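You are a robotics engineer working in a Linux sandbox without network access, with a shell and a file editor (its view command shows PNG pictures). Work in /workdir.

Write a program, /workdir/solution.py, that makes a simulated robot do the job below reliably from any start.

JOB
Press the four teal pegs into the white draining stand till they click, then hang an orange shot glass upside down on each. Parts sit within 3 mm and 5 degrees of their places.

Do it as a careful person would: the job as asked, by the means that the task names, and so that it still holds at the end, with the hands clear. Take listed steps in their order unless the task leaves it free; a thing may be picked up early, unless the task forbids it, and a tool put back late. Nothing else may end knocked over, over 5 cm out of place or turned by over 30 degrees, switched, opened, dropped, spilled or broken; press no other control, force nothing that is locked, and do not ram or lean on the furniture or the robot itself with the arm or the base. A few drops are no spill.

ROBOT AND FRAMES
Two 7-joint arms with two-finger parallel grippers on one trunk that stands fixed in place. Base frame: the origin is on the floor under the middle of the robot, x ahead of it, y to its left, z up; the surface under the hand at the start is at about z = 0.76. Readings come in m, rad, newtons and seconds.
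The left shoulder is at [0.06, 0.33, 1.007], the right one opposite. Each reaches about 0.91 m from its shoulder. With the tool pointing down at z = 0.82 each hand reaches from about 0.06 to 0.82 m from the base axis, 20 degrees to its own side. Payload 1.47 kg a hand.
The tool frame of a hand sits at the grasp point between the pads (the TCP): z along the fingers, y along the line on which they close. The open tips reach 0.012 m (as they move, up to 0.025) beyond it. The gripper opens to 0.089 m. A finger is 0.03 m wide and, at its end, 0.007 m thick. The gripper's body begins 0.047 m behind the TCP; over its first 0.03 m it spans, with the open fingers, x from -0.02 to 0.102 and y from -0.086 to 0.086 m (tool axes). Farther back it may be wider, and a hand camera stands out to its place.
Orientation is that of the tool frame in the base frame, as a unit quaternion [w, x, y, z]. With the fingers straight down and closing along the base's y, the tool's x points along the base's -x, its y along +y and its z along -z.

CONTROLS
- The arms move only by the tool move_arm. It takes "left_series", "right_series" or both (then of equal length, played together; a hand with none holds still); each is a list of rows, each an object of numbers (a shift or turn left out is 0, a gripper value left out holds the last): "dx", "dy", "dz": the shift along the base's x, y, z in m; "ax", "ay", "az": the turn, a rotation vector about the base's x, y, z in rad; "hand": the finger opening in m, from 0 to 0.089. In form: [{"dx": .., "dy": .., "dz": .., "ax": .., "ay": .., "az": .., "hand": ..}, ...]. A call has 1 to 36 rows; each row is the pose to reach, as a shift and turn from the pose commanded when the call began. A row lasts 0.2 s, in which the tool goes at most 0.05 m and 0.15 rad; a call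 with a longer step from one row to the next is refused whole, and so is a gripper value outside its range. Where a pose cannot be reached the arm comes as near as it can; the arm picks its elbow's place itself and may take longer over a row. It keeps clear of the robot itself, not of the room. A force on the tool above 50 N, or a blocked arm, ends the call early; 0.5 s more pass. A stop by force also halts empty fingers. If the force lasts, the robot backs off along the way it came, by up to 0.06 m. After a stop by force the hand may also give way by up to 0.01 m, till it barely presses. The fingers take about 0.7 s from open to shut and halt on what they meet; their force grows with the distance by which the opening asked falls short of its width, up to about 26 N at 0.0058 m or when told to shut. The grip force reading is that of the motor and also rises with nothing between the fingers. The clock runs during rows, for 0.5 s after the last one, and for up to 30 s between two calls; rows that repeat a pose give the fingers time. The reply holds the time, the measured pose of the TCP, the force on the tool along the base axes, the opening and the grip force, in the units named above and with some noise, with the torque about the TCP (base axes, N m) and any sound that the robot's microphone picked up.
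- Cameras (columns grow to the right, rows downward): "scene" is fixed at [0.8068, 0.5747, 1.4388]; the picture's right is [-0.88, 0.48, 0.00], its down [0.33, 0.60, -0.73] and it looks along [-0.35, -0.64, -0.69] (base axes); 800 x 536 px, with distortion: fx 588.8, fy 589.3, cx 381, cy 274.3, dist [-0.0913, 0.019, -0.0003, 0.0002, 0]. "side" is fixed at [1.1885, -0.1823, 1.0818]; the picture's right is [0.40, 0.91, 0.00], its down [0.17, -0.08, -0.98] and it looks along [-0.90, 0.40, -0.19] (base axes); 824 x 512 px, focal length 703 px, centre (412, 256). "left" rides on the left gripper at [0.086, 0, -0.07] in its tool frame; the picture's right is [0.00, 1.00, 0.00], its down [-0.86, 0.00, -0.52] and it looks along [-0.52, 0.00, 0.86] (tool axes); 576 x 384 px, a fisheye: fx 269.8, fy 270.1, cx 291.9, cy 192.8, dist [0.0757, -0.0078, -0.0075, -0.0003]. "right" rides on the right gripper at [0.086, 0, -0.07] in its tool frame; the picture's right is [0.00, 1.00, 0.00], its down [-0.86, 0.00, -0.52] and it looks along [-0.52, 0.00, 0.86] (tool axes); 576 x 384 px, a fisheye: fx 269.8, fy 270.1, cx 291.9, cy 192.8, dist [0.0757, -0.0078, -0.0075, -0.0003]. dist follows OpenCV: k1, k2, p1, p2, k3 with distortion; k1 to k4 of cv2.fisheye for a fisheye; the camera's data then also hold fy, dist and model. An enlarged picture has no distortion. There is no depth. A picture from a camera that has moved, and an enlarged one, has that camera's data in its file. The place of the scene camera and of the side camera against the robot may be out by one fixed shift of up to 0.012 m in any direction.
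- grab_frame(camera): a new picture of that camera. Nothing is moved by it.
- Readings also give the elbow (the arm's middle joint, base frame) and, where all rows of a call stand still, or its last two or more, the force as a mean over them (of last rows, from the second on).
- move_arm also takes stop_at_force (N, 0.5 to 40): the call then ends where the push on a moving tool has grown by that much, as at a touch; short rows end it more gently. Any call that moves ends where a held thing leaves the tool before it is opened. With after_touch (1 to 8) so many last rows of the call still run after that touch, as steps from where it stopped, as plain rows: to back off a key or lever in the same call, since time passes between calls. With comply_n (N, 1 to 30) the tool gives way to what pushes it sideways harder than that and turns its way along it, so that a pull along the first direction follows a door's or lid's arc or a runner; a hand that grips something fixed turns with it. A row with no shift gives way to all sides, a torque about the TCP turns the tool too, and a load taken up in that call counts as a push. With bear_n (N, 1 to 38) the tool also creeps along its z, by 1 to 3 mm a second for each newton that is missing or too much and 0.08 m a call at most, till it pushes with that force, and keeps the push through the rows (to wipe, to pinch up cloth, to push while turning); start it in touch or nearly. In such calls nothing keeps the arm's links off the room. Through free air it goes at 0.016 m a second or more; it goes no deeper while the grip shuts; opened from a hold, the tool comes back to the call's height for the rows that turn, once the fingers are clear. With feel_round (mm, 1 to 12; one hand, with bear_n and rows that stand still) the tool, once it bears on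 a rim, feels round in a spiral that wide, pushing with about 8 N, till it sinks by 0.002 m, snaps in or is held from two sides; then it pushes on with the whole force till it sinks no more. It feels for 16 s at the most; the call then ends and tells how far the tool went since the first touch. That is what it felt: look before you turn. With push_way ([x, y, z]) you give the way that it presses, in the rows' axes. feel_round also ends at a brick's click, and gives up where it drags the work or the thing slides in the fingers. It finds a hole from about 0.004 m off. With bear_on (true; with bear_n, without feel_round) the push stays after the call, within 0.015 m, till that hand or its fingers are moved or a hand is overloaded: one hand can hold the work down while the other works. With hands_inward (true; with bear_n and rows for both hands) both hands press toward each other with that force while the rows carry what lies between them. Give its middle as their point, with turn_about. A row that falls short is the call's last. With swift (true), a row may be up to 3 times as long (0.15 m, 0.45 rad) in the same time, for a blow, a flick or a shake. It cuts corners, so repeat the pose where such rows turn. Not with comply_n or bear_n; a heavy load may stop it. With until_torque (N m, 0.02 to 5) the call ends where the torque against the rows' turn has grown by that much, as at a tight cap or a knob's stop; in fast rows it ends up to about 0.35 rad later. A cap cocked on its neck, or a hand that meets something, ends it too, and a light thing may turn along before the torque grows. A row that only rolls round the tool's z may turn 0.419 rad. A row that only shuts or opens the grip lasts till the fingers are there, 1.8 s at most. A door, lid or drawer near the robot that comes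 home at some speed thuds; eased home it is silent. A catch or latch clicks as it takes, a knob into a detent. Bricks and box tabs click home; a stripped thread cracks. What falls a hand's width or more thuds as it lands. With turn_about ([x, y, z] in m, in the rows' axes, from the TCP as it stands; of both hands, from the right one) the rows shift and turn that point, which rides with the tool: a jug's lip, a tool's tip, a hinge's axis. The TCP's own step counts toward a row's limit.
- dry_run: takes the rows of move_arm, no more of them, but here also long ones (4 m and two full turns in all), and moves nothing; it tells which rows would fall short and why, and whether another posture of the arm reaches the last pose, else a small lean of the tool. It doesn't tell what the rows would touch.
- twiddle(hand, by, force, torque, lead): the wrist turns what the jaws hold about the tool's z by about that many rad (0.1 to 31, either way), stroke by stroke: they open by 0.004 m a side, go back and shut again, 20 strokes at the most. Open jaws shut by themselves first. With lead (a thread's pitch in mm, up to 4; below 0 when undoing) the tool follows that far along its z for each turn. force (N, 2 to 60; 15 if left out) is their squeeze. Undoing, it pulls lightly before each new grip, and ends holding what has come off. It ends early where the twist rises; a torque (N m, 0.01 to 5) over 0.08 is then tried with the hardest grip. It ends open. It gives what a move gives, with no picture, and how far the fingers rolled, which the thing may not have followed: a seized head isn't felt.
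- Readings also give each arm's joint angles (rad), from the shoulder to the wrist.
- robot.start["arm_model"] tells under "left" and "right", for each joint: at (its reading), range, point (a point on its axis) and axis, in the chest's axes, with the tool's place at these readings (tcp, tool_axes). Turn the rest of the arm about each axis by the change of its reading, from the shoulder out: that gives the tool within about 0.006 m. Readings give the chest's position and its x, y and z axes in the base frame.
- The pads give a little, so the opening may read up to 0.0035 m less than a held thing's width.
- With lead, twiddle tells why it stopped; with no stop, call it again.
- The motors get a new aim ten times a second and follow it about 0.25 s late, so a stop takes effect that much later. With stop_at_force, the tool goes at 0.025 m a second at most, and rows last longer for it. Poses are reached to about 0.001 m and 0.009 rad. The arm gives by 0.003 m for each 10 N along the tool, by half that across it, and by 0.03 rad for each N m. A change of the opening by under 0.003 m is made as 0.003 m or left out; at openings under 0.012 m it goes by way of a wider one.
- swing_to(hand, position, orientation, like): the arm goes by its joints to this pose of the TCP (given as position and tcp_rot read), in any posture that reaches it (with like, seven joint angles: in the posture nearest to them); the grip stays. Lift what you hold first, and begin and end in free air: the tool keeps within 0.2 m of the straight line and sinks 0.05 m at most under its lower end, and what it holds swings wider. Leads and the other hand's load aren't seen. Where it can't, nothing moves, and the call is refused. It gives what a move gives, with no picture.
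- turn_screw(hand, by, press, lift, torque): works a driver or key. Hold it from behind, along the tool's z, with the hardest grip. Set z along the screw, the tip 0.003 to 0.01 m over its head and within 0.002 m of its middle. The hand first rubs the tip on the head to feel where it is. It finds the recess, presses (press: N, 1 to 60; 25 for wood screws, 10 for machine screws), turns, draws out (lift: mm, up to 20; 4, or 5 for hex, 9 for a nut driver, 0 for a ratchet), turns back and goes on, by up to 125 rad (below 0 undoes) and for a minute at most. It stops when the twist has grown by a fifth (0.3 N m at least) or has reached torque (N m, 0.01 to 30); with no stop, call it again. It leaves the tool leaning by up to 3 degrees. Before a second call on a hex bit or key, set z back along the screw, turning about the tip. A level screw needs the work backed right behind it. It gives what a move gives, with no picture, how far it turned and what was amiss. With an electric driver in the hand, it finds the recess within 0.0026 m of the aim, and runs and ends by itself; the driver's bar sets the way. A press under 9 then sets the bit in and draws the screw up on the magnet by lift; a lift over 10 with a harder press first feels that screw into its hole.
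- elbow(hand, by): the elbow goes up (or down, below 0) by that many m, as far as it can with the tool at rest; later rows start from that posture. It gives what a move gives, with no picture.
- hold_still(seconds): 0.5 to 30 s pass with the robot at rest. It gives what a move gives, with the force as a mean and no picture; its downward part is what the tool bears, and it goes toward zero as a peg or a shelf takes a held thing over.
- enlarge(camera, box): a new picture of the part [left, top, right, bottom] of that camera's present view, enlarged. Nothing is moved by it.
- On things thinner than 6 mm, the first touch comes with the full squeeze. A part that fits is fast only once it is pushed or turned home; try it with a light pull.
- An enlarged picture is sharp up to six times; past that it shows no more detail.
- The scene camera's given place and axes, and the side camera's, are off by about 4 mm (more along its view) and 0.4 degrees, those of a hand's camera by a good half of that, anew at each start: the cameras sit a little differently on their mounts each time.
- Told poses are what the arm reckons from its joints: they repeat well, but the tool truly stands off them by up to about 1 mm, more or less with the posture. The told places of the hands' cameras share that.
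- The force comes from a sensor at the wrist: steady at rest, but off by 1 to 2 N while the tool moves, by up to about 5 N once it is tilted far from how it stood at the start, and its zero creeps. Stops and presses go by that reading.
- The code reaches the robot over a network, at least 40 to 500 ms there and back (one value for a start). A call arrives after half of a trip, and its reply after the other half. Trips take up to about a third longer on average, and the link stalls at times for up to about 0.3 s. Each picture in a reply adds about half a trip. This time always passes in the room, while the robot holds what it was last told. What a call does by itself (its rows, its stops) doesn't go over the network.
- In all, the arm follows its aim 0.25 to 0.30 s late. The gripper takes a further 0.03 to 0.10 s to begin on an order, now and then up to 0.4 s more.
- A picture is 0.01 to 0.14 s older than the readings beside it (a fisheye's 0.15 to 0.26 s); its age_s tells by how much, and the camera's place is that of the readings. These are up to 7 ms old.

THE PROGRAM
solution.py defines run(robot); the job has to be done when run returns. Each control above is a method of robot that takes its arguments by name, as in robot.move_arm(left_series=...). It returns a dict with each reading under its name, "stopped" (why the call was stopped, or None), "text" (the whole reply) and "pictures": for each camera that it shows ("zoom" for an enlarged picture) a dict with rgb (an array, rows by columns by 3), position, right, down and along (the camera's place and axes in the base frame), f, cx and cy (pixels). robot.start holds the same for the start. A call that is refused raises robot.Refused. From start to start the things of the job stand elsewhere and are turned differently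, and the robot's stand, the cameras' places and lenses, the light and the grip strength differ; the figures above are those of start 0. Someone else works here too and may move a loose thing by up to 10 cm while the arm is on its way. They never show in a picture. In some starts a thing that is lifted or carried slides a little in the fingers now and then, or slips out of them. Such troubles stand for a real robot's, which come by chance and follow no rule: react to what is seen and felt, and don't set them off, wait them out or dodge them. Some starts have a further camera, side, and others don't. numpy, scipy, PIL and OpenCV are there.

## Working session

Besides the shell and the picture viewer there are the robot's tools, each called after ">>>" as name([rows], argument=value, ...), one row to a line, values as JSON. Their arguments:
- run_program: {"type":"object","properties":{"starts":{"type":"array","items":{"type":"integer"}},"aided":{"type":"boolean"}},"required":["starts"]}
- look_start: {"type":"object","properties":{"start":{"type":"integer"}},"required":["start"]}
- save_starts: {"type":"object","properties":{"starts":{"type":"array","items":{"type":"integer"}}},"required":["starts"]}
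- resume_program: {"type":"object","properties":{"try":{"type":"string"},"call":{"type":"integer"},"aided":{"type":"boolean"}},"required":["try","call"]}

Start 0 reads:
time_s: 0.0
left_position: [0.3842, 0.2574, 1.0737]
left_tcp_rot: [0.001, 0.0, 1.0, 0.001]
left_force: [0.0, 0.0, 0.0]
left_torque: [0.0, 0.0, 0.0]
left_width: 0.0889
left_grasp_force: 0.0
left_joint angles: [1.428, -0.843, -0.775, 2.162, -0.553, 1.642, -2.335]
left_elbow: [0.069, 0.5271, 1.2301]
right_position: [0.3858, -0.0691, 1.0981]
right_tcp_rot: [0.0, 0.001, 1.0, 0.001]
right_force: [0.0, 0.0, 0.0]
right_torque: [0.0, 0.0, 0.0]
right_width: 0.0889
right_grasp_force: 0.0
right_joint angles: [0.646, -0.202, 0.024, 1.881, 0.007, 1.463, -2.47]
right_elbow: [0.0528, -0.334, 1.3052]
chest position: [0.0, 0.0002, 1.0071]
chest axes: [[1.0, 0.0, 0.0], [0.0, 1.0, 0.0], [0.0, 0.0, 1.0]]
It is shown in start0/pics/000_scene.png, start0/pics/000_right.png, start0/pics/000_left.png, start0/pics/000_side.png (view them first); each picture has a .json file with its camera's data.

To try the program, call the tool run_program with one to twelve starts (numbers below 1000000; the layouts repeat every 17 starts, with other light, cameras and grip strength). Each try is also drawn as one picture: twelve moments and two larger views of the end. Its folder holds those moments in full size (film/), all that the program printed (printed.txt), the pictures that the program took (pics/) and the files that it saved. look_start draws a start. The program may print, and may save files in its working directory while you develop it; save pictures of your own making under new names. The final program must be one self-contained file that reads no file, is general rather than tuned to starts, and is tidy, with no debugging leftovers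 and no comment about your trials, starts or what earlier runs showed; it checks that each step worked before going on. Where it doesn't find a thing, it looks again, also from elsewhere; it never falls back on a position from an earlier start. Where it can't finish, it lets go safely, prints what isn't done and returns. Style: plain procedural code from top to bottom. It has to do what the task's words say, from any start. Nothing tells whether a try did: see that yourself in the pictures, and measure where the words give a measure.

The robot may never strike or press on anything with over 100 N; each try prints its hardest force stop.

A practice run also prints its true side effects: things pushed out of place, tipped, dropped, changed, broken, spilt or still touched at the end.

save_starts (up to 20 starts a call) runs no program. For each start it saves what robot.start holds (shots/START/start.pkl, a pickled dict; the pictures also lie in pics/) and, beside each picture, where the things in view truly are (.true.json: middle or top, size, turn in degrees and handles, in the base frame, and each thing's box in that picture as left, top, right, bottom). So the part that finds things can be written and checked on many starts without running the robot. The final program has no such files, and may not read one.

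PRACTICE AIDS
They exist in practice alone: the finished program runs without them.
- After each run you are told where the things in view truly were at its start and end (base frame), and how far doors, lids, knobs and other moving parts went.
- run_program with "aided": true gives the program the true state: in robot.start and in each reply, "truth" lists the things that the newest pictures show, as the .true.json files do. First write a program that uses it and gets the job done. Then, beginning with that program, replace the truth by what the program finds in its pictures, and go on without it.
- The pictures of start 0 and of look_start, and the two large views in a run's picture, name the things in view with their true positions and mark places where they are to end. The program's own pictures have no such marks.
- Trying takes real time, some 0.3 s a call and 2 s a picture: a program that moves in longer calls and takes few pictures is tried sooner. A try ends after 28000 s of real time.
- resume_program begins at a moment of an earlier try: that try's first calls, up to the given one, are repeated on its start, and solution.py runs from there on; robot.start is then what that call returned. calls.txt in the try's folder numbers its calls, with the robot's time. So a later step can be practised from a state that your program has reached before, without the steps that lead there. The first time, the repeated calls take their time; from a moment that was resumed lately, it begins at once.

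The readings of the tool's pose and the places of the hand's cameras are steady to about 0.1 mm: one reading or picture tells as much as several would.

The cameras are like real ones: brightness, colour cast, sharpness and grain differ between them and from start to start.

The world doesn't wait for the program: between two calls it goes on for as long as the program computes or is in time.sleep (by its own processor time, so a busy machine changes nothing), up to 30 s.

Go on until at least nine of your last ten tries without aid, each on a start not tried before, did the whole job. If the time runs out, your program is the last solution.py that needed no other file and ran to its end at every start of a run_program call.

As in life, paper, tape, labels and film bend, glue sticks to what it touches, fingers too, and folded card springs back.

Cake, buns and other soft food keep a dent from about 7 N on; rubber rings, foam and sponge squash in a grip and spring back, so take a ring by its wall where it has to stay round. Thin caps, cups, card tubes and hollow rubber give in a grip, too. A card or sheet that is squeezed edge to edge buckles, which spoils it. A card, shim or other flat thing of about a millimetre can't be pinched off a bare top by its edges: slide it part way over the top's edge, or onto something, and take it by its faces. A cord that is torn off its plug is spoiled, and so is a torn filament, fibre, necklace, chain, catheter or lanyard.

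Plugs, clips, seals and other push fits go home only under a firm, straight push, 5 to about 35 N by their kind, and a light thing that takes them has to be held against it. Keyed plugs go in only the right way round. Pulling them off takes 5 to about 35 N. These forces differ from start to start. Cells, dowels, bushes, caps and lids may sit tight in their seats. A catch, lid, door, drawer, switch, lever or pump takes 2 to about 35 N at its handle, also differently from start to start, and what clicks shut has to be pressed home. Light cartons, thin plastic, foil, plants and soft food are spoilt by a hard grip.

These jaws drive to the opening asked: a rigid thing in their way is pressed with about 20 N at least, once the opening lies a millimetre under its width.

```bash
cd /workdir; ls -laR . | head -50; for f in start0/pics/*.json; do echo $f; cat $f; echo; done; nproc; free -g; python3 -c "import cv2,numpy,scipy,sys;print(cv2.__version__,numpy.__version__,scipy.__version__,sys.version)"
```

```text
.:
total 16
drwxr-xr-x  4 agent agent 4096 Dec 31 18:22 .
drwxr-xr-x 22 root  root  4096 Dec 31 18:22 ..
drwxr-xr-x  2 agent agent 4096 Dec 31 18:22 pics
drwxr-xr-x  3 agent agent 4096 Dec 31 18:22 start0

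./pics:
total 8
drwxr-xr-x 2 agent agent 4096 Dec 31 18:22 .
drwxr-xr-x 4 agent agent 4096 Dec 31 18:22 ..

./start0:
total 12
drwxr-xr-x 3 agent agent 4096 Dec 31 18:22 .
drwxr-xr-x 4 agent agent 4096 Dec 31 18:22 ..
drwxr-xr-x 2 agent agent 4096 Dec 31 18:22 pics

./start0/pics:
total 1832
drwxr-xr-x 2 agent agent   4096 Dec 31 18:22 .
drwxr-xr-x 3 agent agent   4096 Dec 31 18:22 ..
-rw-r--r-- 1 agent agent    273 Jan  1  1970 000_left.json
-rw-r--r-- 1 agent agent 326095 Jan  1  1970 000_left.png
-rw-r--r-- 1 agent agent    274 Jan  1  1970 000_right.json
-rw-r--r-- 1 agent agent 311320 Jan  1  1970 000_right.png
-rw-r--r-- 1 agent agent    276 Jan  1  1970 000_scene.json
-rw-r--r-- 1 agent agent 590316 Jan  1  1970 000_scene.png
-rw-r--r-- 1 agent agent    198 Jan  1  1970 000_side.json
-rw-r--r-- 1 agent agent 611711 Jan  1  1970 000_side.png
start0/pics/000_left.json
{"position": [0.2978, 0.2577, 1.1435], "right": [-0.0003, 1.0, 0.0001], "down": [0.8543, 0.0003, 0.5199], "along": [0.5199, 0.0002, -0.8543], "f": 269.8, "cx": 291.9, "cy": 192.8, "fy": 270.1, "dist": [0.0757, -0.0078, -0.0075, -0.0003], "model": "fisheye", "age_s": 0.174}
start0/pics/000_right.json
{"position": [0.301, -0.0683, 1.1687], "right": [0.0016, 1.0, 0.0001], "down": [0.8553, -0.0014, 0.5181], "along": [0.5182, -0.0008, -0.8553], "f": 269.8, "cx": 291.9, "cy": 192.8, "fy": 270.1, "dist": [0.0757, -0.0078, -0.0075, -0.0003], "model": "fisheye", "age_s": 0.196}
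start0/pics/000_scene.json
{"position": [0.8068, 0.5747, 1.4388], "right": [-0.8753, 0.4835, 0.0], "down": [0.3318, 0.6007, -0.7274], "along": [-0.3517, -0.6367, -0.6863], "f": 588.8, "cx": 381.0, "cy": 274.3, "fy": 589.3, "dist": [-0.0913, 0.019, -0.0003, 0.0002, 0], "model": "radial", "age_s": 0.017}
start0/pics/000_side.json
{"position": [1.1885, -0.1823, 1.0818], "right": [0.4045, 0.9145, 0.0], "down": [0.1702, -0.0753, -0.9825], "along": [-0.8986, 0.3974, -0.1861], "f": 703.4, "cx": 412.0, "cy": 256.0, "age_s": 0.025}
2
               total        used        free      shared  buff/cache   available
Mem:               3           0           3           0           0           3
Swap:              0           0           0
4.12.0 2.3.5 1.16.1 3.13.15 (main, Aug  5 2026, 12:25:43) [GCC 15.3.0]
```

View /workdir/start0/pics/000_scene.png

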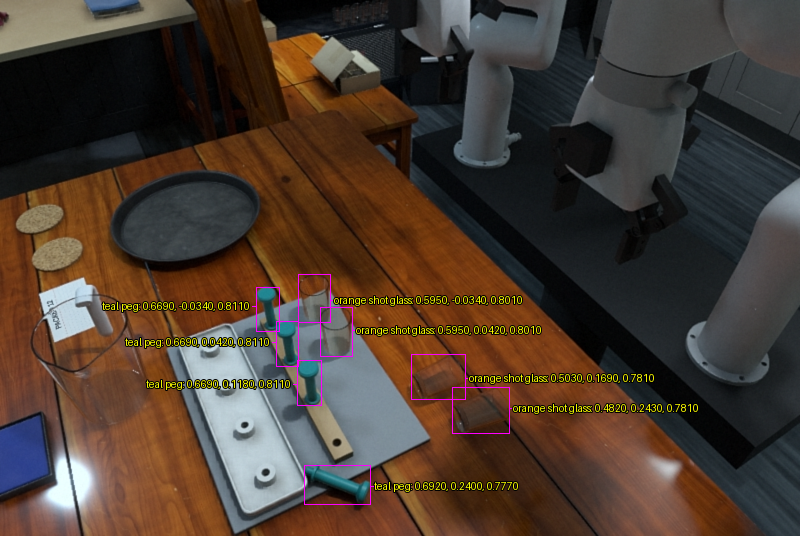

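View /workdir/start0/pics/000_right.png

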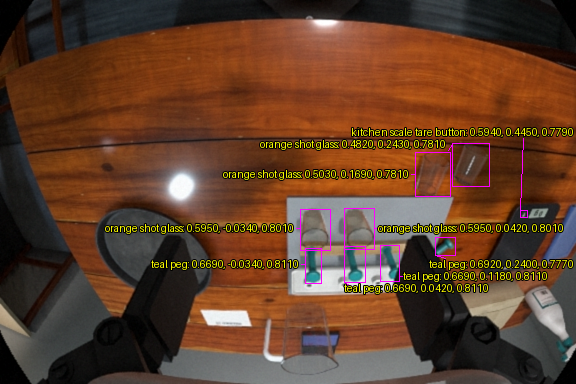

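View /workdir/start0/pics/000_left.png

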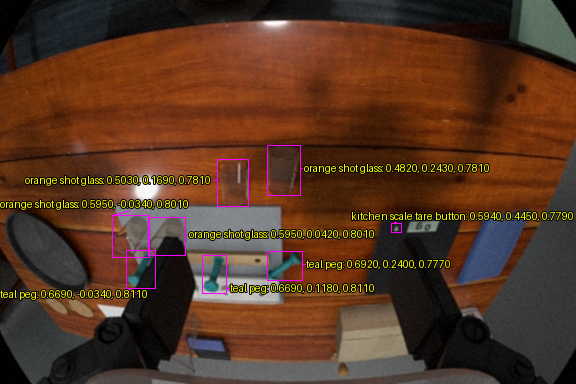

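View /workdir/start0/pics/000_side.png

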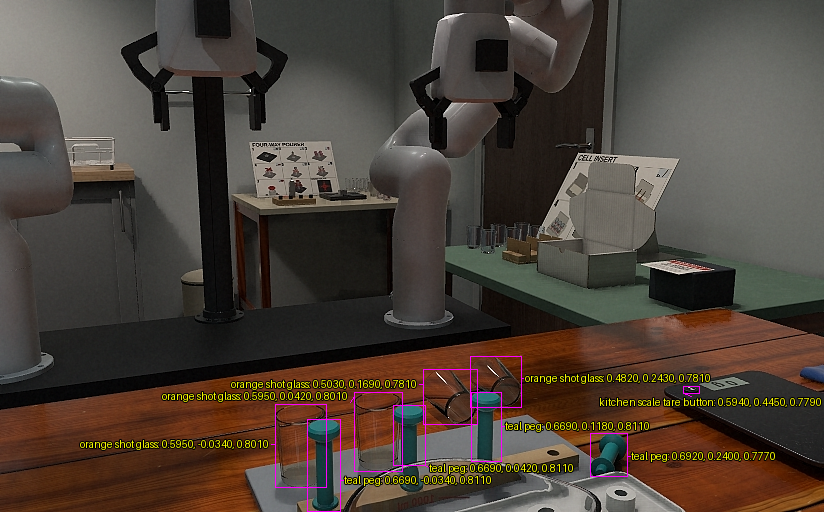

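>>> save_starts(starts=[0,1,2,3,4,5,6,7,8,9,10,11,12,13,14,15,16])

```text
shots/0: start.pkl, pics/000_scene.true.json, pics/000_right.true.json, pics/000_left.true.json, pics/000_side.true.json
shots/1: start.pkl, pics/000_scene.true.json, pics/000_right.true.json, pics/000_left.true.json, pics/000_side.true.json
shots/2: start.pkl, pics/000_scene.true.json, pics/000_right.true.json, pics/000_left.true.json, pics/000_side.true.json
shots/3: start.pkl, pics/000_scene.true.json, pics/000_right.true.json, pics/000_left.true.json, pics/000_side.true.json
shots/4: start.pkl, pics/000_scene.true.json, pics/000_right.true.json, pics/000_left.true.json, pics/000_side.true.json
shots/5: start.pkl, pics/000_scene.true.json, pics/000_right.true.json, pics/000_left.true.json, pics/000_side.true.json
shots/6: start.pkl, pics/000_scene.true.json, pics/000_right.true.json, pics/000_left.true.json, pics/000_side.true.json
shots/7: start.pkl, pics/000_scene.true.json, pics/000_right.true.json, pics/000_left.true.json, pics/000_side.true.json
shots/8: start.pkl, pics/000_scene.true.json, pics/000_right.true.json, pics/000_left.true.json, pics/000_side.true.json
shots/9: start.pkl, pics/000_scene.true.json, pics/000_right.true.json, pics/000_left.true.json, pics/000_side.true.json
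shots/10: start.pkl, pics/000_scene.true.json, pics/000_right.true.json, pics/000_left.true.json, pics/000_side.true.json
shots/11: start.pkl, pics/000_scene.true.json, pics/000_right.true.json, pics/000_left.true.json, pics/000_side.true.json
shots/12: start.pkl, pics/000_scene.true.json, pics/000_right.true.json, pics/000_left.true.json, pics/000_side.true.json
shots/13: start.pkl, pics/000_scene.true.json, pics/000_right.true.json, pics/000_left.true.json, pics/000_side.true.json
shots/14: start.pkl, pics/000_scene.true.json, pics/000_right.true.json, pics/000_left.true.json, pics/000_side.true.json
shots/15: start.pkl, pics/000_scene.true.json, pics/000_right.true.json, pics/000_left.true.json, pics/000_side.true.json
shots/16: start.pkl, pics/000_scene.true.json, pics/000_right.true.json, pics/000_left.true.json, pics/000_side.true.json
```

```bash
cd /workdir; ls shots/0 shots/0/pics; cat shots/0/pics/000_scene.true.json; echo; python3 -c "
import pickle
d=pickle.load(open('shots/0/start.pkl','rb'))
for k,v in d.items():
    if k=='pictures':
        for c,p in v.items(): print(c,{kk:(vv if kk!='rgb' else vv.shape) for kk,vv in p.items()})
    else: print(k,repr(v))
"
```

```text
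shots/0:
pics
start.pkl

shots/0/pics:
000_left.json
000_left.png
000_left.true.json
000_right.json
000_right.png
000_right.true.json
000_scene.json
000_scene.png
000_scene.true.json
000_side.json
000_side.png
000_side.true.json
{"time_s": 0.0, "things": [{"name": "orange shot glass", "centre": [0.482, 0.243, 0.781], "size": [0.046, 0.046, 0.064], "yaw": 80.0, "tilt": 87, "foot_top_z": [0.746, 0.815], "box": [452, 387, 509, 433]}, {"name": "orange shot glass", "centre": [0.503, 0.169, 0.781], "size": [0.046, 0.046, 0.064], "yaw": -94.0, "tilt": 86, "foot_top_z": [0.75, 0.812], "box": [411, 354, 465, 399]}, {"name": "orange shot glass", "centre": [0.595, 0.042, 0.801], "size": [0.046, 0.046, 0.064], "yaw": -90.0, "tilt": 0, "foot_top_z": [0.769, 0.833], "box": [320, 307, 352, 356]}, {"name": "orange shot glass", "centre": [0.595, -0.034, 0.801], "size": [0.046, 0.046, 0.064], "yaw": -90.0, "tilt": 0, "foot_top_z": [0.769, 0.833], "box": [298, 274, 330, 322]}, {"name": "teal peg", "centre": [0.692, 0.24, 0.777], "size": [0.027, 0.027, 0.081], "yaw": 41.0, "tilt": 96, "foot_top_z": [0.758, 0.796], "box": [304, 465, 370, 504]}, {"name": "teal peg", "centre": [0.669, 0.118, 0.811], "size": [0.027, 0.027, 0.081], "yaw": -90.0, "tilt": 0, "foot_top_z": [0.771, 0.852], "box": [297, 360, 321, 405]}, {"name": "teal peg", "centre": [0.669, 0.042, 0.811], "size": [0.027, 0.027, 0.081], "yaw": -90.0, "tilt": 0, "foot_top_z": [0.771, 0.852], "box": [276, 321, 298, 366]}, {"name": "teal peg", "centre": [0.669, -0.034, 0.811], "size": [0.027, 0.027, 0.081], "yaw": -90.0, "tilt": 0, "foot_top_z": [0.771, 0.852], "box": [256, 287, 279, 331]}, {"name": "kitchen scale tare button", "centre": [0.594, 0.445, 0.779], "handles": [[0.594, 0.445, 0.781]], "moves": "slides", "axis": [0.0, 0.0, -1.0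], "now": -0.0, "shut_open": [0.0, 0.002]}]}
stopped None
text 'time_s: 0.0\nleft_position: [0.3842, 0.2574, 1.0737]\nleft_tcp_rot: [0.001, 0.0, 1.0, 0.001]\nleft_force: [0.0, 0.0, 0.0]\nleft_torque: [0.0, 0.0, 0.0]\nleft_width: 0.0889\nleft_grasp_force: 0.0\nleft_joint angles: [1.428, -0.843, -0.775, 2.162, -0.553, 1.642, -2.335]\nleft_elbow: [0.069, 0.5271, 1.2301]\nright_position: [0.3858, -0.0691, 1.0981]\nright_tcp_rot: [0.0, 0.001, 1.0, 0.001]\nright_force: [0.0, 0.0, 0.0]\nright_torque: [0.0, 0.0, 0.0]\nright_width: 0.0889\nright_grasp_force: 0.0\nright_joint angles: [0.646, -0.202, 0.024, 1.881, 0.007, 1.463, -2.47]\nright_elbow: [0.0528, -0.334, 1.3052]\nchest position: [0.0, 0.0002, 1.0071]\nchest axes: [[1.0, 0.0, 0.0], [0.0, 1.0, 0.0], [0.0, 0.0, 1.0]]'
time_s 0.0
left_position [0.3842, 0.2574, 1.0737]
left_tcp_rot [0.001, 0.0, 1.0, 0.001]
left_force [0.0, 0.0, 0.0]
left_torque [0.0, 0.0, 0.0]
left_width 0.0889
left_grasp_force 0.0
left_joint angles [1.428, -0.843, -0.775, 2.162, -0.553, 1.642, -2.335]
left_elbow [0.069, 0.5271, 1.2301]
right_position [0.3858, -0.0691, 1.0981]
right_tcp_rot [0.0, 0.001, 1.0, 0.001]
right_force [0.0, 0.0, 0.0]
right_torque [0.0, 0.0, 0.0]
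right_width 0.0889
right_grasp_force 0.0
right_joint angles [0.646, -0.202, 0.024, 1.881, 0.007, 1.463, -2.47]
right_elbow [0.0528, -0.334, 1.3052]
chest position [0.0, 0.0002, 1.0071]
chest axes [[1.0, 0.0, 0.0], [0.0, 1.0, 0.0], [0.0, 0.0, 1.0]]
scene {'position': array([0.8068, 0.5747, 1.4388]), 'right': array([-0.8753,  0.4835,  0.    ]), 'down': array([ 0.3318,  0.6007, -0.7274]), 'along': array([-0.3517, -0.6367, -0.6863]), 'f': 588.8, 'cx': 381.0, 'cy': 274.3, 'fy': 589.3, 'dist': array([-0.0913,  0.019 , -0.0003,  0.0002,  0.    ]), 'model': 'radial', 'age_s': 0.017, 'rgb': (536, 800, 3)}
right {'position': array([ 0.301 , -0.0683,  1.1687]), 'right': array([1.6e-03, 1.0e+00, 1.0e-04]), 'down': array([ 0.8553, -0.0014,  0.5181]), 'along': array([ 5.182e-01, -8.000e-04, -8.553e-01]), 'f': 269.8, 'cx': 291.9, 'cy': 192.8, 'fy': 270.1, 'dist': array([ 0.0757, -0.0078, -0.0075, -0.0003]), 'model': 'fisheye', 'age_s': 0.196, 'rgb': (384, 576, 3)}
left {'position': array([0.2978, 0.2577, 1.1435]), 'right': array([-3.e-04,  1.e+00,  1.e-04]), 'down': array([8.543e-01, 3.000e-04, 5.199e-01]), 'along': array([ 5.199e-01,  2.000e-04, -8.543e-01]), 'f': 269.8, 'cx': 291.9, 'cy': 192.8, 'fy': 270.1, 'dist': array([ 0.0757, -0.0078, -0.0075, -0.0003]), 'model': 'fisheye', 'age_s': 0.174, 'rgb': (384, 576, 3)}
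side {'position': array([ 1.1885, -0.1823,  1.0818]), 'right': array([0.4045, 0.9145, 0.    ]), 'down': array([ 0.1702, -0.0753, -0.9825]), 'along': array([-0.8986,  0.3974, -0.1861]), 'f': 703.4, 'cx': 412.0, 'cy': 256.0, 'age_s': 0.025, 'rgb': (512, 824, 3)}
arm_model {'left': {'at': [1.42733, -0.84299, -0.77458, 2.16246, -0.55327, 1.64253, -2.33525], 'range': [[-3.05433, 3.05433], [-2.02458, 2.05949], [-3.05433, 3.05433], [-0.05236, 3.15905], [-3.05433, 3.05433], [-1.65806, 3.10669], [-3.05433, 3.05433]], 'point': [[0.06, 0.33, 0.0], [0.06, 0.33, 0.0], [0.0287, 0.5465, 0.1949], [0.0686, 0.5271, 0.2229], [0.3311, 0.3121, 0.3134], [0.3311, 0.3121, 0.3134], [0.3839, 0.2574, 0.2164]], 'axis': [[0.0, 0.0, -1.0], [0.9897, 0.143, 0.0], [0.1068, -0.7389, -0.6653], [0.6408, 0.5628, -0.5222], [-0.6906, 0.7197, -0.0718], [0.7214, 0.6925, 0.0023], [-0.0018, -0.0015, 1.0]], 'slides': [False, False, False, False, False, False, False], 'tcp': [0.3842, 0.2576, 0.0666], 'tool_axes': [[-1.0, -0.0004, -0.0018], [-0.0004, 1.0, 0.0015], [0.0018, 0.0015, -1.0]]}, 'right': {'at': [0.64664, -0.20298, 0.02496, 1.88112, 0.00628, 1.46241, -2.46999], 'range': [[-3.05433, 3.05433], [-2.02458, 2.05949], [-3.05433, 3.05433], [-0.05236, 3.15905], [-3.05433, 3.05433], [-1.65806, 3.10669], [-3.05433, 3.05433]], 'point': [[0.06, -0.33, 0.0], [0.06, -0.33, 0.0], [0.0128, -0.3656, 0.287], [0.0531, -0.3336, 0.2976], [0.3262, -0.1165, 0.3379], [0.3262, -0.1165, 0.3379], [0.3857, -0.0692, 0.241]], 'axis': [[0.0, 0.0, 1.0], [-0.6024, 0.7982, 0.0], [-0.1609, -0.1215, 0.9795], [-0.6218, 0.7832, -0.005], [0.779, 0.6178, -0.1072], [-0.6213, 0.7836, 0.0013], [-0.0001, 0.0016, -1.0]], 'slides': [False, False, False, False, False, False, False], 'tcp': [0.3857, -0.0689, 0.0912], 'tool_axes': [[-1.0, 0.0014, 0.0001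], [0.0014, 1.0, 0.0016], [-0.0001, 0.0016, -1.0]]}}
```

```bash
cd /workdir; mkdir -p dev view; cat > dev/summ.py <<'E'
import json,glob,pickle,sys
for s in map(int,sys.argv[1:]):
    d=pickle.load(open(f'shots/{s}/start.pkl','rb'))
    print('==',s,list(d['pictures']),d['left_position'],d['right_position'],d['chest position'], d['pictures']['scene']['position'])
    seen={}
    for f in glob.glob(f'shots/{s}/pics/*.true.json'):
        for t in json.load(open(f))['things']:
            seen[(t['name'],tuple(t['centre']))]=t
    for k in sorted(seen):
        t=seen[k];print('  ',k[0],k[1],t.get('size'),t.get('yaw'),t.get('tilt'))
E
python3 dev/summ.py $(seq 0 16)
python3 -c "
from PIL import Image
for k in range(3):
    im=Image.new('RGB',(1600,536*3))
    for i in range(6):
        s=k*6+i
        if s>16: break
        im.paste(Image.open(f'shots/{s}/pics/000_scene.png').resize((800,536)),((i%2)*800,(i//2)*536))
    im.save(f'view/sc{k}.png')
"
```

```text
== 0 ['scene', 'right', 'left', 'side'] [0.3842, 0.2574, 1.0737] [0.3858, -0.0691, 1.0981] [0.0, 0.0002, 1.0071] [0.8068 0.5747 1.4388]
   kitchen scale tare button (0.594, 0.445, 0.779) None None None
   orange shot glass (0.482, 0.243, 0.781) [0.046, 0.046, 0.064] 80.0 87
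   orange shot glass (0.503, 0.169, 0.781) [0.046, 0.046, 0.064] -94.0 86
   orange shot glass (0.595, -0.034, 0.801) [0.046, 0.046, 0.064] -90.0 0
   orange shot glass (0.595, 0.042, 0.801) [0.046, 0.046, 0.064] -90.0 0
   teal peg (0.669, -0.034, 0.811) [0.027, 0.027, 0.081] -90.0 0
   teal peg (0.669, 0.042, 0.811) [0.027, 0.027, 0.081] -90.0 0
   teal peg (0.669, 0.118, 0.811) [0.027, 0.027, 0.081] -90.0 0
   teal peg (0.692, 0.24, 0.777) [0.027, 0.027, 0.081] 41.0 96
== 1 ['scene', 'right', 'left', 'side'] [0.4249, 0.1839, 1.0451] [0.368, -0.1314, 1.0938] [-0.0002, 0.0003, 1.007] [ 0.7199 -0.4678  1.4767]
   kitchen scale (0.68, 0.35, 0.769) [0.17, 0.22, 0.018] -90.0 0
   kitchen scale tare button (0.594, 0.295, 0.779) None None None
   orange shot glass (0.561, -0.027, 0.801) [0.046, 0.046, 0.064] -105.0 0
   orange shot glass (0.595, -0.184, 0.801) [0.046, 0.046, 0.064] -90.0 0
   orange shot glass (0.595, -0.108, 0.801) [0.046, 0.046, 0.064] -90.0 0
   orange shot glass (0.613, 0.155, 0.781) [0.046, 0.046, 0.064] 179.0 86
   teal peg (0.669, -0.184, 0.811) [0.027, 0.027, 0.081] -90.0 0
   teal peg (0.669, -0.108, 0.811) [0.027, 0.027, 0.081] -90.0 0
   teal peg (0.669, -0.032, 0.811) [0.027, 0.027, 0.081] -90.0 0
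   teal peg (0.669, 0.044, 0.811) [0.027, 0.027, 0.081] -90.0 0
== 2 ['scene', 'right', 'left', 'side'] [0.409, 0.2144, 1.045] [0.4418, -0.1376, 1.0194] [0.0001, 0.0002, 1.0068] [0.7283 0.4904 1.4836]
   grey work board (0.69, -0.02, 0.771) [0.32, 0.27, 0.022] -90.0 0
   kitchen scale (0.68, 0.4, 0.769) [0.17, 0.22, 0.018] -90.0 0
   kitchen scale tare button (0.594, 0.345, 0.779) None None None
   orange shot glass (0.566, 0.027, 0.801) [0.046, 0.046, 0.064] 131.0 0
   orange shot glass (0.595, -0.134, 0.801) [0.046, 0.046, 0.064] -90.0 0
   orange shot glass (0.595, -0.058, 0.801) [0.046, 0.046, 0.064] -90.0 0
   orange shot glass (0.606, 0.209, 0.781) [0.046, 0.046, 0.064] -178.0 86
   teal peg (0.669, -0.134, 0.811) [0.027, 0.027, 0.081] -90.0 0
   teal peg (0.669, -0.058, 0.811) [0.027, 0.027, 0.081] -90.0 0
   teal peg (0.669, 0.018, 0.811) [0.027, 0.027, 0.081] -90.0 0
   teal peg (0.682, 0.2, 0.772) [0.027, 0.027, 0.081] 117.0 88
   white draining stand (0.765, -0.02, 0.779) [0.304, 0.084, 0.02] -90.0 0
== 3 ['scene', 'right', 'left', 'side'] [0.4187, 0.1976, 1.0252] [0.4223, -0.1901, 1.0246] [-0.0001, -0.0001, 1.007] [1.1126 0.1488 1.3016]
   grey work board (0.64, -0.07, 0.771) [0.32, 0.27, 0.022] -90.0 0
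   kitchen scale (0.63, 0.35, 0.769) [0.17, 0.22, 0.018] -90.0 0
   kitchen scale tare button (0.544, 0.295, 0.779) None None None
   orange shot glass (0.545, -0.184, 0.801) [0.046, 0.046, 0.064] -90.0 0
   orange shot glass (0.545, -0.108, 0.801) [0.046, 0.046, 0.064] -90.0 0
   orange shot glass (0.545, -0.032, 0.801) [0.046, 0.046, 0.064] -90.0 0
   orange shot glass (0.545, 0.044, 0.801) [0.046, 0.046, 0.064] -90.0 0
   teal peg (0.619, -0.184, 0.811) [0.027, 0.027, 0.081] -90.0 0
   teal peg (0.619, -0.108, 0.811) [0.027, 0.027, 0.081] -90.0 0
   teal peg (0.65, -0.057, 0.781) [0.027, 0.027, 0.081] 96.0 88
   teal peg (0.664, 0.135, 0.772) [0.027, 0.027, 0.081] 10.0 88
   white draining stand (0.715, -0.07, 0.779) [0.304, 0.084, 0.02] -90.0 0
== 4 ['scene', 'right', 'left', 'side'] [0.3696, 0.1303, 1.0917] [0.4365, -0.155, 1.0621] [0.0, 0.0001, 1.007] [0.8955 0.2477 1.5069]
   grey work board (0.64, -0.02, 0.771) [0.32, 0.27, 0.022] -90.0 0
   kitchen scale tare button (0.544, 0.345, 0.779) None None None
   orange shot glass (0.53, 0.125, 0.801) [0.046, 0.046, 0.064] -2.0 0
   orange shot glass (0.545, -0.134, 0.801) [0.046, 0.046, 0.064] -90.0 0
   orange shot glass (0.545, -0.058, 0.801) [0.046, 0.046, 0.064] -90.0 0
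   orange shot glass (0.545, 0.018, 0.801) [0.046, 0.046, 0.064] -90.0 0
   teal peg (0.619, -0.134, 0.811) [0.027, 0.027, 0.081] -90.0 0
   teal peg (0.619, -0.058, 0.811) [0.027, 0.027, 0.081] -90.0 0
   teal peg (0.619, 0.094, 0.811) [0.027, 0.027, 0.081] -90.0 0
   teal peg (0.635, 0.176, 0.772) [0.027, 0.027, 0.081] 105.0 88
   white draining stand (0.715, -0.02, 0.779) [0.304, 0.084, 0.02] -90.0 0
== 5 ['scene', 'right', 'left', 'side'] [0.4028, 0.2275, 1.0988] [0.3848, -0.0742, 1.1094] [0.0, 0.0001, 1.0069] [ 0.7243 -0.2989  1.5361]
   grey work board (0.64, 0.03, 0.771) [0.32, 0.27, 0.022] -90.0 0
   kitchen scale tare button (0.544, 0.395, 0.779) None None None
   orange shot glass (0.507, 0.171, 0.801) [0.046, 0.046, 0.064] 153.0 0
   orange shot glass (0.524, 0.085, 0.801) [0.046, 0.046, 0.064] -169.0 0
   orange shot glass (0.545, -0.084, 0.801) [0.046, 0.046, 0.064] -90.0 0
   orange shot glass (0.545, -0.008, 0.801) [0.046, 0.046, 0.064] -90.0 0
   teal peg (0.617, 0.175, 0.781) [0.027, 0.027, 0.081] 170.0 88
   teal peg (0.619, -0.084, 0.811) [0.027, 0.027, 0.081] -90.0 0
   teal peg (0.619, -0.008, 0.811) [0.027, 0.027, 0.081] -90.0 0
   teal peg (0.619, 0.068, 0.811) [0.027, 0.027, 0.081] -90.0 0
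== 6 ['scene', 'right', 'left', 'side'] [0.4319, 0.168, 1.034] [0.4325, -0.2644, 1.102] [0.0001, -0.0, 1.0071] [1.1261 0.6715 1.5013]
   grey work board (0.69, -0.07, 0.771) [0.32, 0.27, 0.022] -90.0 0
   kitchen scale (0.68, 0.35, 0.769) [0.17, 0.22, 0.018] -90.0 0
   kitchen scale tare button (0.594, 0.295, 0.779) None None None
   orange shot glass (0.581, 0.061, 0.801) [0.046, 0.046, 0.064] 159.0 0
   orange shot glass (0.595, -0.184, 0.801) [0.046, 0.046, 0.064] -90.0 0
   orange shot glass (0.595, -0.108, 0.801) [0.046, 0.046, 0.064] -90.0 0
   orange shot glass (0.595, -0.032, 0.801) [0.046, 0.046, 0.064] -90.0 0
   teal peg (0.669, -0.184, 0.811) [0.027, 0.027, 0.081] -90.0 0
   teal peg (0.669, -0.108, 0.811) [0.027, 0.027, 0.081] -90.0 0
   teal peg (0.669, -0.032, 0.811) [0.027, 0.027, 0.081] -90.0 0
   teal peg (0.669, 0.044, 0.811) [0.027, 0.027, 0.081] -90.0 0
== 7 ['scene', 'right', 'left', 'side'] [0.4063, 0.2216, 1.0705] [0.3732, -0.1176, 1.1107] [-0.0, 0.0002, 1.0072] [0.6991 0.4021 1.5341]
   grey work board (0.64, -0.02, 0.771) [0.32, 0.27, 0.022] -90.0 0
   kitchen scale (0.63, 0.4, 0.769) [0.17, 0.22, 0.018] -90.0 0
   kitchen scale tare button (0.544, 0.345, 0.779) None None None
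   orange shot glass (0.509, 0.019, 0.801) [0.046, 0.046, 0.064] 140.0 0
   orange shot glass (0.545, -0.134, 0.801) [0.046, 0.046, 0.064] -90.0 0
   orange shot glass (0.545, -0.058, 0.801) [0.046, 0.046, 0.064] -90.0 0
   orange shot glass (0.545, 0.094, 0.801) [0.046, 0.046, 0.064] -90.0 0
   teal peg (0.619, -0.134, 0.811) [0.027, 0.027, 0.081] -90.0 0
   teal peg (0.619, -0.058, 0.811) [0.027, 0.027, 0.081] -90.0 0
   teal peg (0.619, 0.018, 0.811) [0.027, 0.027, 0.081] -90.0 0
   teal peg (0.619, 0.094, 0.811) [0.027, 0.027, 0.081] -90.0 0
== 8 ['scene', 'right', 'left', 'side'] [0.3917, 0.2469, 1.1041] [0.4486, -0.1125, 1.0179] [0.0001, 0.0, 1.0069] [0.7723 0.6218 1.3493]
   grey work board (0.69, 0.03, 0.771) [0.32, 0.27, 0.022] -90.0 0
   kitchen scale tare button (0.594, 0.395, 0.779) None None None
   orange shot glass (0.556, 0.098, 0.801) [0.046, 0.046, 0.064] 149.0 0
   orange shot glass (0.574, 0.18, 0.801) [0.046, 0.046, 0.064] 16.0 0
   orange shot glass (0.595, -0.084, 0.801) [0.046, 0.046, 0.064] -90.0 0
   orange shot glass (0.595, -0.008, 0.801) [0.046, 0.046, 0.064] -90.0 0
   teal peg (0.669, -0.084, 0.811) [0.027, 0.027, 0.081] -90.0 0
   teal peg (0.669, -0.008, 0.811) [0.027, 0.027, 0.081] -90.0 0
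   teal peg (0.669, 0.068, 0.811) [0.027, 0.027, 0.081] -90.0 0
   teal peg (0.669, 0.144, 0.811) [0.027, 0.027, 0.081] -90.0 0
   white draining stand (0.765, 0.03, 0.779) [0.304, 0.084, 0.02] -90.0 0
== 9 ['scene', 'right', 'left', 'side'] [0.4801, 0.2336, 1.0073] [0.4798, -0.2339, 1.0076] [0.0001, 0.0, 1.0069] [1.0834 0.1088 1.3488]
   grey work board (0.64, -0.02, 0.771) [0.32, 0.27, 0.022] -90.0 0
   kitchen scale (0.63, 0.4, 0.769) [0.17, 0.22, 0.018] -90.0 0
   kitchen scale tare button (0.544, 0.345, 0.779) None None None
   measuring jug (0.86, -0.15, 0.832) [0.173, 0.12, 0.145] -100.0 0
   orange shot glass (0.528, 0.118, 0.801) [0.046, 0.046, 0.064] -54.0 0
   orange shot glass (0.545, -0.134, 0.801) [0.046, 0.046, 0.064] -90.0 0
   orange shot glass (0.545, -0.058, 0.801) [0.046, 0.046, 0.064] -90.0 0
   orange shot glass (0.545, 0.018, 0.801) [0.046, 0.046, 0.064] -90.0 0
   round tray (0.66, -0.48, 0.772) [0.28, 0.28, 0.024] -90.0 0
   spare carton front wall (0.799, 0.376, 0.795) None None None
   spare carton top flap (0.825, 0.377, 0.828) None None None
   teal peg (0.619, -0.134, 0.811) [0.027, 0.027, 0.081] -90.0 0
   teal peg (0.619, -0.058, 0.811) [0.027, 0.027, 0.081] -90.0 0
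   teal peg (0.619, 0.018, 0.811) [0.027, 0.027, 0.081] -90.0 0
   teal peg (0.637, 0.133, 0.777) [0.027, 0.027, 0.081] 165.0 96
   white draining stand (0.715, -0.02, 0.779) [0.304, 0.084, 0.02] -90.0 0
== 10 ['scene', 'right', 'left', 'side'] [0.4239, 0.1863, 1.0538] [0.4164, -0.2019, 1.072] [-0.0001, -0.0, 1.0071] [ 0.8289 -0.4408  1.456 ]
   grey work board (0.69, -0.02, 0.771) [0.32, 0.27, 0.022] -90.0 0
   kitchen scale (0.68, 0.4, 0.769) [0.17, 0.22, 0.018] -90.0 0
   kitchen scale tare button (0.594, 0.345, 0.779) None None None
   orange shot glass (0.499, 0.063, 0.781) [0.046, 0.046, 0.064] 113.0 86
   orange shot glass (0.595, -0.134, 0.801) [0.046, 0.046, 0.064] -90.0 0
   orange shot glass (0.595, -0.058, 0.801) [0.046, 0.046, 0.064] -90.0 0
   orange shot glass (0.595, 0.018, 0.801) [0.046, 0.046, 0.064] -90.0 0
   teal peg (0.652, 0.167, 0.772) [0.027, 0.027, 0.081] 97.0 88
   teal peg (0.669, -0.134, 0.811) [0.027, 0.027, 0.081] -90.0 0
   teal peg (0.669, -0.058, 0.811) [0.027, 0.027, 0.081] -90.0 0
   teal peg (0.669, 0.018, 0.811) [0.027, 0.027, 0.081] -90.0 0
== 11 ['scene', 'right', 'left', 'side'] [0.4459, 0.1233, 1.0179] [0.414, -0.2078, 1.0392] [-0.0001, 0.0001, 1.0069] [ 0.7376 -0.5999  1.3492]
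   grey work board (0.69, -0.07, 0.771) [0.32, 0.27, 0.022] -90.0 0
   kitchen scale (0.68, 0.35, 0.769) [0.17, 0.22, 0.018] -90.0 0
   kitchen scale tare button (0.594, 0.295, 0.779) None None None
   orange shot glass (0.575, -0.025, 0.801) [0.046, 0.046, 0.064] -54.0 0
   orange shot glass (0.595, -0.184, 0.801) [0.046, 0.046, 0.064] -90.0 0
   orange shot glass (0.595, -0.108, 0.801) [0.046, 0.046, 0.064] -90.0 0
   orange shot glass (0.595, 0.044, 0.801) [0.046, 0.046, 0.064] -90.0 0
   teal peg (0.669, -0.184, 0.811) [0.027, 0.027, 0.081] -90.0 0
   teal peg (0.669, -0.108, 0.811) [0.027, 0.027, 0.081] -90.0 0
   teal peg (0.669, -0.032, 0.811) [0.027, 0.027, 0.081] -90.0 0
   teal peg (0.682, 0.087, 0.777) [0.027, 0.027, 0.081] 171.0 96
   white draining stand (0.765, -0.07, 0.779) [0.304, 0.084, 0.02] -90.0 0
== 12 ['scene', 'right', 'left', 'side'] [0.4223, 0.188, 1.0646] [0.4262, -0.1805, 1.0325] [0.0001, -0.0001, 1.0069] [1.0528 0.1992 1.3802]
   grey work board (0.64, -0.02, 0.771) [0.32, 0.27, 0.022] -90.0 0
   kitchen scale (0.63, 0.4, 0.769) [0.17, 0.22, 0.018] -90.0 0
   kitchen scale tare button (0.544, 0.345, 0.779) None None None
   orange shot glass (0.448, 0.078, 0.781) [0.046, 0.046, 0.064] 82.0 86
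   orange shot glass (0.545, -0.134, 0.801) [0.046, 0.046, 0.064] -90.0 0
   orange shot glass (0.545, -0.058, 0.801) [0.046, 0.046, 0.064] -90.0 0
   orange shot glass (0.545, 0.018, 0.801) [0.046, 0.046, 0.064] -90.0 0
   teal peg (0.619, -0.134, 0.811) [0.027, 0.027, 0.081] -90.0 0
   teal peg (0.619, -0.058, 0.811) [0.027, 0.027, 0.081] -90.0 0
   teal peg (0.661, 0.194, 0.772) [0.027, 0.027, 0.081] 49.0 88
   teal peg (0.665, 0.062, 0.79) [0.027, 0.027, 0.081] -89.0 90
   white draining stand (0.715, -0.02, 0.779) [0.304, 0.084, 0.02] -90.0 0
== 13 ['scene', 'right', 'left', 'side'] [0.3987, 0.3147, 1.0563] [0.389, -0.0455, 1.0604] [0.0001, -0.0002, 1.007] [ 0.837  -0.3038  1.4086]
   grey work board (0.64, 0.08, 0.771) [0.32, 0.27, 0.022] -90.0 0
   kitchen scale (0.63, 0.5, 0.769) [0.17, 0.22, 0.018] -90.0 0
   kitchen scale tare button (0.544, 0.445, 0.779) None None None
   orange shot glass (0.447, 0.118, 0.781) [0.046, 0.046, 0.064] -95.0 86
   orange shot glass (0.545, -0.034, 0.801) [0.046, 0.046, 0.064] -90.0 0
   orange shot glass (0.545, 0.042, 0.801) [0.046, 0.046, 0.064] -90.0 0
   orange shot glass (0.585, 0.141, 0.801) [0.046, 0.046, 0.064] 50.0 0
   teal peg (0.611, 0.284, 0.772) [0.027, 0.027, 0.081] -57.0 88
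   teal peg (0.619, -0.034, 0.811) [0.027, 0.027, 0.081] -90.0 0
   teal peg (0.619, 0.042, 0.811) [0.027, 0.027, 0.081] -90.0 0
   teal peg (0.661, 0.271, 0.772) [0.027, 0.027, 0.081] -149.0 88
== 14 ['scene', 'right', 'left', 'side'] [0.4609, 0.217, 1.0249] [0.3666, -0.1371, 1.0928] [-0.0001, -0.0001, 1.007] [0.7883 0.5612 1.3594]
   grey work board (0.69, -0.07, 0.771) [0.32, 0.27, 0.022] -90.0 0
   kitchen scale (0.68, 0.35, 0.769) [0.17, 0.22, 0.018] -90.0 0
   kitchen scale tare button (0.594, 0.295, 0.779) None None None
   orange shot glass (0.54, 0.15, 0.781) [0.046, 0.046, 0.064] -169.0 86
   orange shot glass (0.595, -0.184, 0.801) [0.046, 0.046, 0.064] -90.0 0
   orange shot glass (0.595, -0.108, 0.801) [0.046, 0.046, 0.064] -90.0 0
   orange shot glass (0.595, -0.032, 0.801) [0.046, 0.046, 0.064] -90.0 0
   teal peg (0.669, -0.184, 0.811) [0.027, 0.027, 0.081] -90.0 0
   teal peg (0.669, -0.108, 0.811) [0.027, 0.027, 0.081] -90.0 0
   teal peg (0.682, 0.076, 0.781) [0.027, 0.027, 0.081] 85.0 88
   teal peg (0.694, 0.124, 0.772) [0.027, 0.027, 0.081] 148.0 88
== 15 ['scene', 'right', 'left', 'side'] [0.4463, 0.1225, 1.0219] [0.3982, -0.2362, 1.1122] [0.0, -0.0001, 1.0067] [1.1174 0.1255 1.4073]
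   grey work board (0.69, -0.07, 0.771) [0.32, 0.27, 0.022] -90.0 0
   kitchen scale (0.68, 0.35, 0.769) [0.17, 0.22, 0.018] -90.0 0
   kitchen scale tare button (0.594, 0.295, 0.779) None None None
   orange shot glass (0.581, -0.041, 0.801) [0.046, 0.046, 0.064] 158.0 0
   orange shot glass (0.595, -0.184, 0.801) [0.046, 0.046, 0.064] -90.0 0
   orange shot glass (0.595, -0.108, 0.801) [0.046, 0.046, 0.064] -90.0 0
   orange shot glass (0.595, 0.044, 0.801) [0.046, 0.046, 0.064] -90.0 0
   teal peg (0.669, -0.184, 0.811) [0.027, 0.027, 0.081] -90.0 0
   teal peg (0.669, -0.108, 0.811) [0.027, 0.027, 0.081] -90.0 0
   teal peg (0.686, 0.131, 0.772) [0.027, 0.027, 0.081] 41.0 88
   teal peg (0.695, 0.075, 0.778) [0.027, 0.027, 0.081] 41.0 95
   white draining stand (0.765, -0.07, 0.779) [0.304, 0.084, 0.02] -90.0 0
== 16 ['scene', 'right', 'left', 'side'] [0.408, 0.2184, 1.1015] [0.411, -0.2136, 1.0444] [-0.0, -0.0001, 1.0071] [ 0.8922 -0.4341  1.3691]
   grey work board (0.64, -0.02, 0.771) [0.32, 0.27, 0.022] -90.0 0
   kitchen scale (0.63, 0.4, 0.769) [0.17, 0.22, 0.018] -90.0 0
   kitchen scale tare button (0.544, 0.345, 0.779) None None None
   orange shot glass (0.535, 0.112, 0.801) [0.046, 0.046, 0.064] 93.0 0
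   orange shot glass (0.545, -0.134, 0.801) [0.046, 0.046, 0.064] -90.0 0
   orange shot glass (0.545, -0.058, 0.801) [0.046, 0.046, 0.064] -90.0 0
   orange shot glass (0.585, 0.035, 0.801) [0.046, 0.046, 0.064] -179.0 0
   teal peg (0.619, -0.134, 0.811) [0.027, 0.027, 0.081] -90.0 0
   teal peg (0.619, -0.058, 0.811) [0.027, 0.027, 0.081] -90.0 0
   teal peg (0.624, 0.192, 0.772) [0.027, 0.027, 0.081] 127.0 88
   teal peg (0.655, 0.047, 0.781) [0.027, 0.027, 0.081] -1.0 88
```

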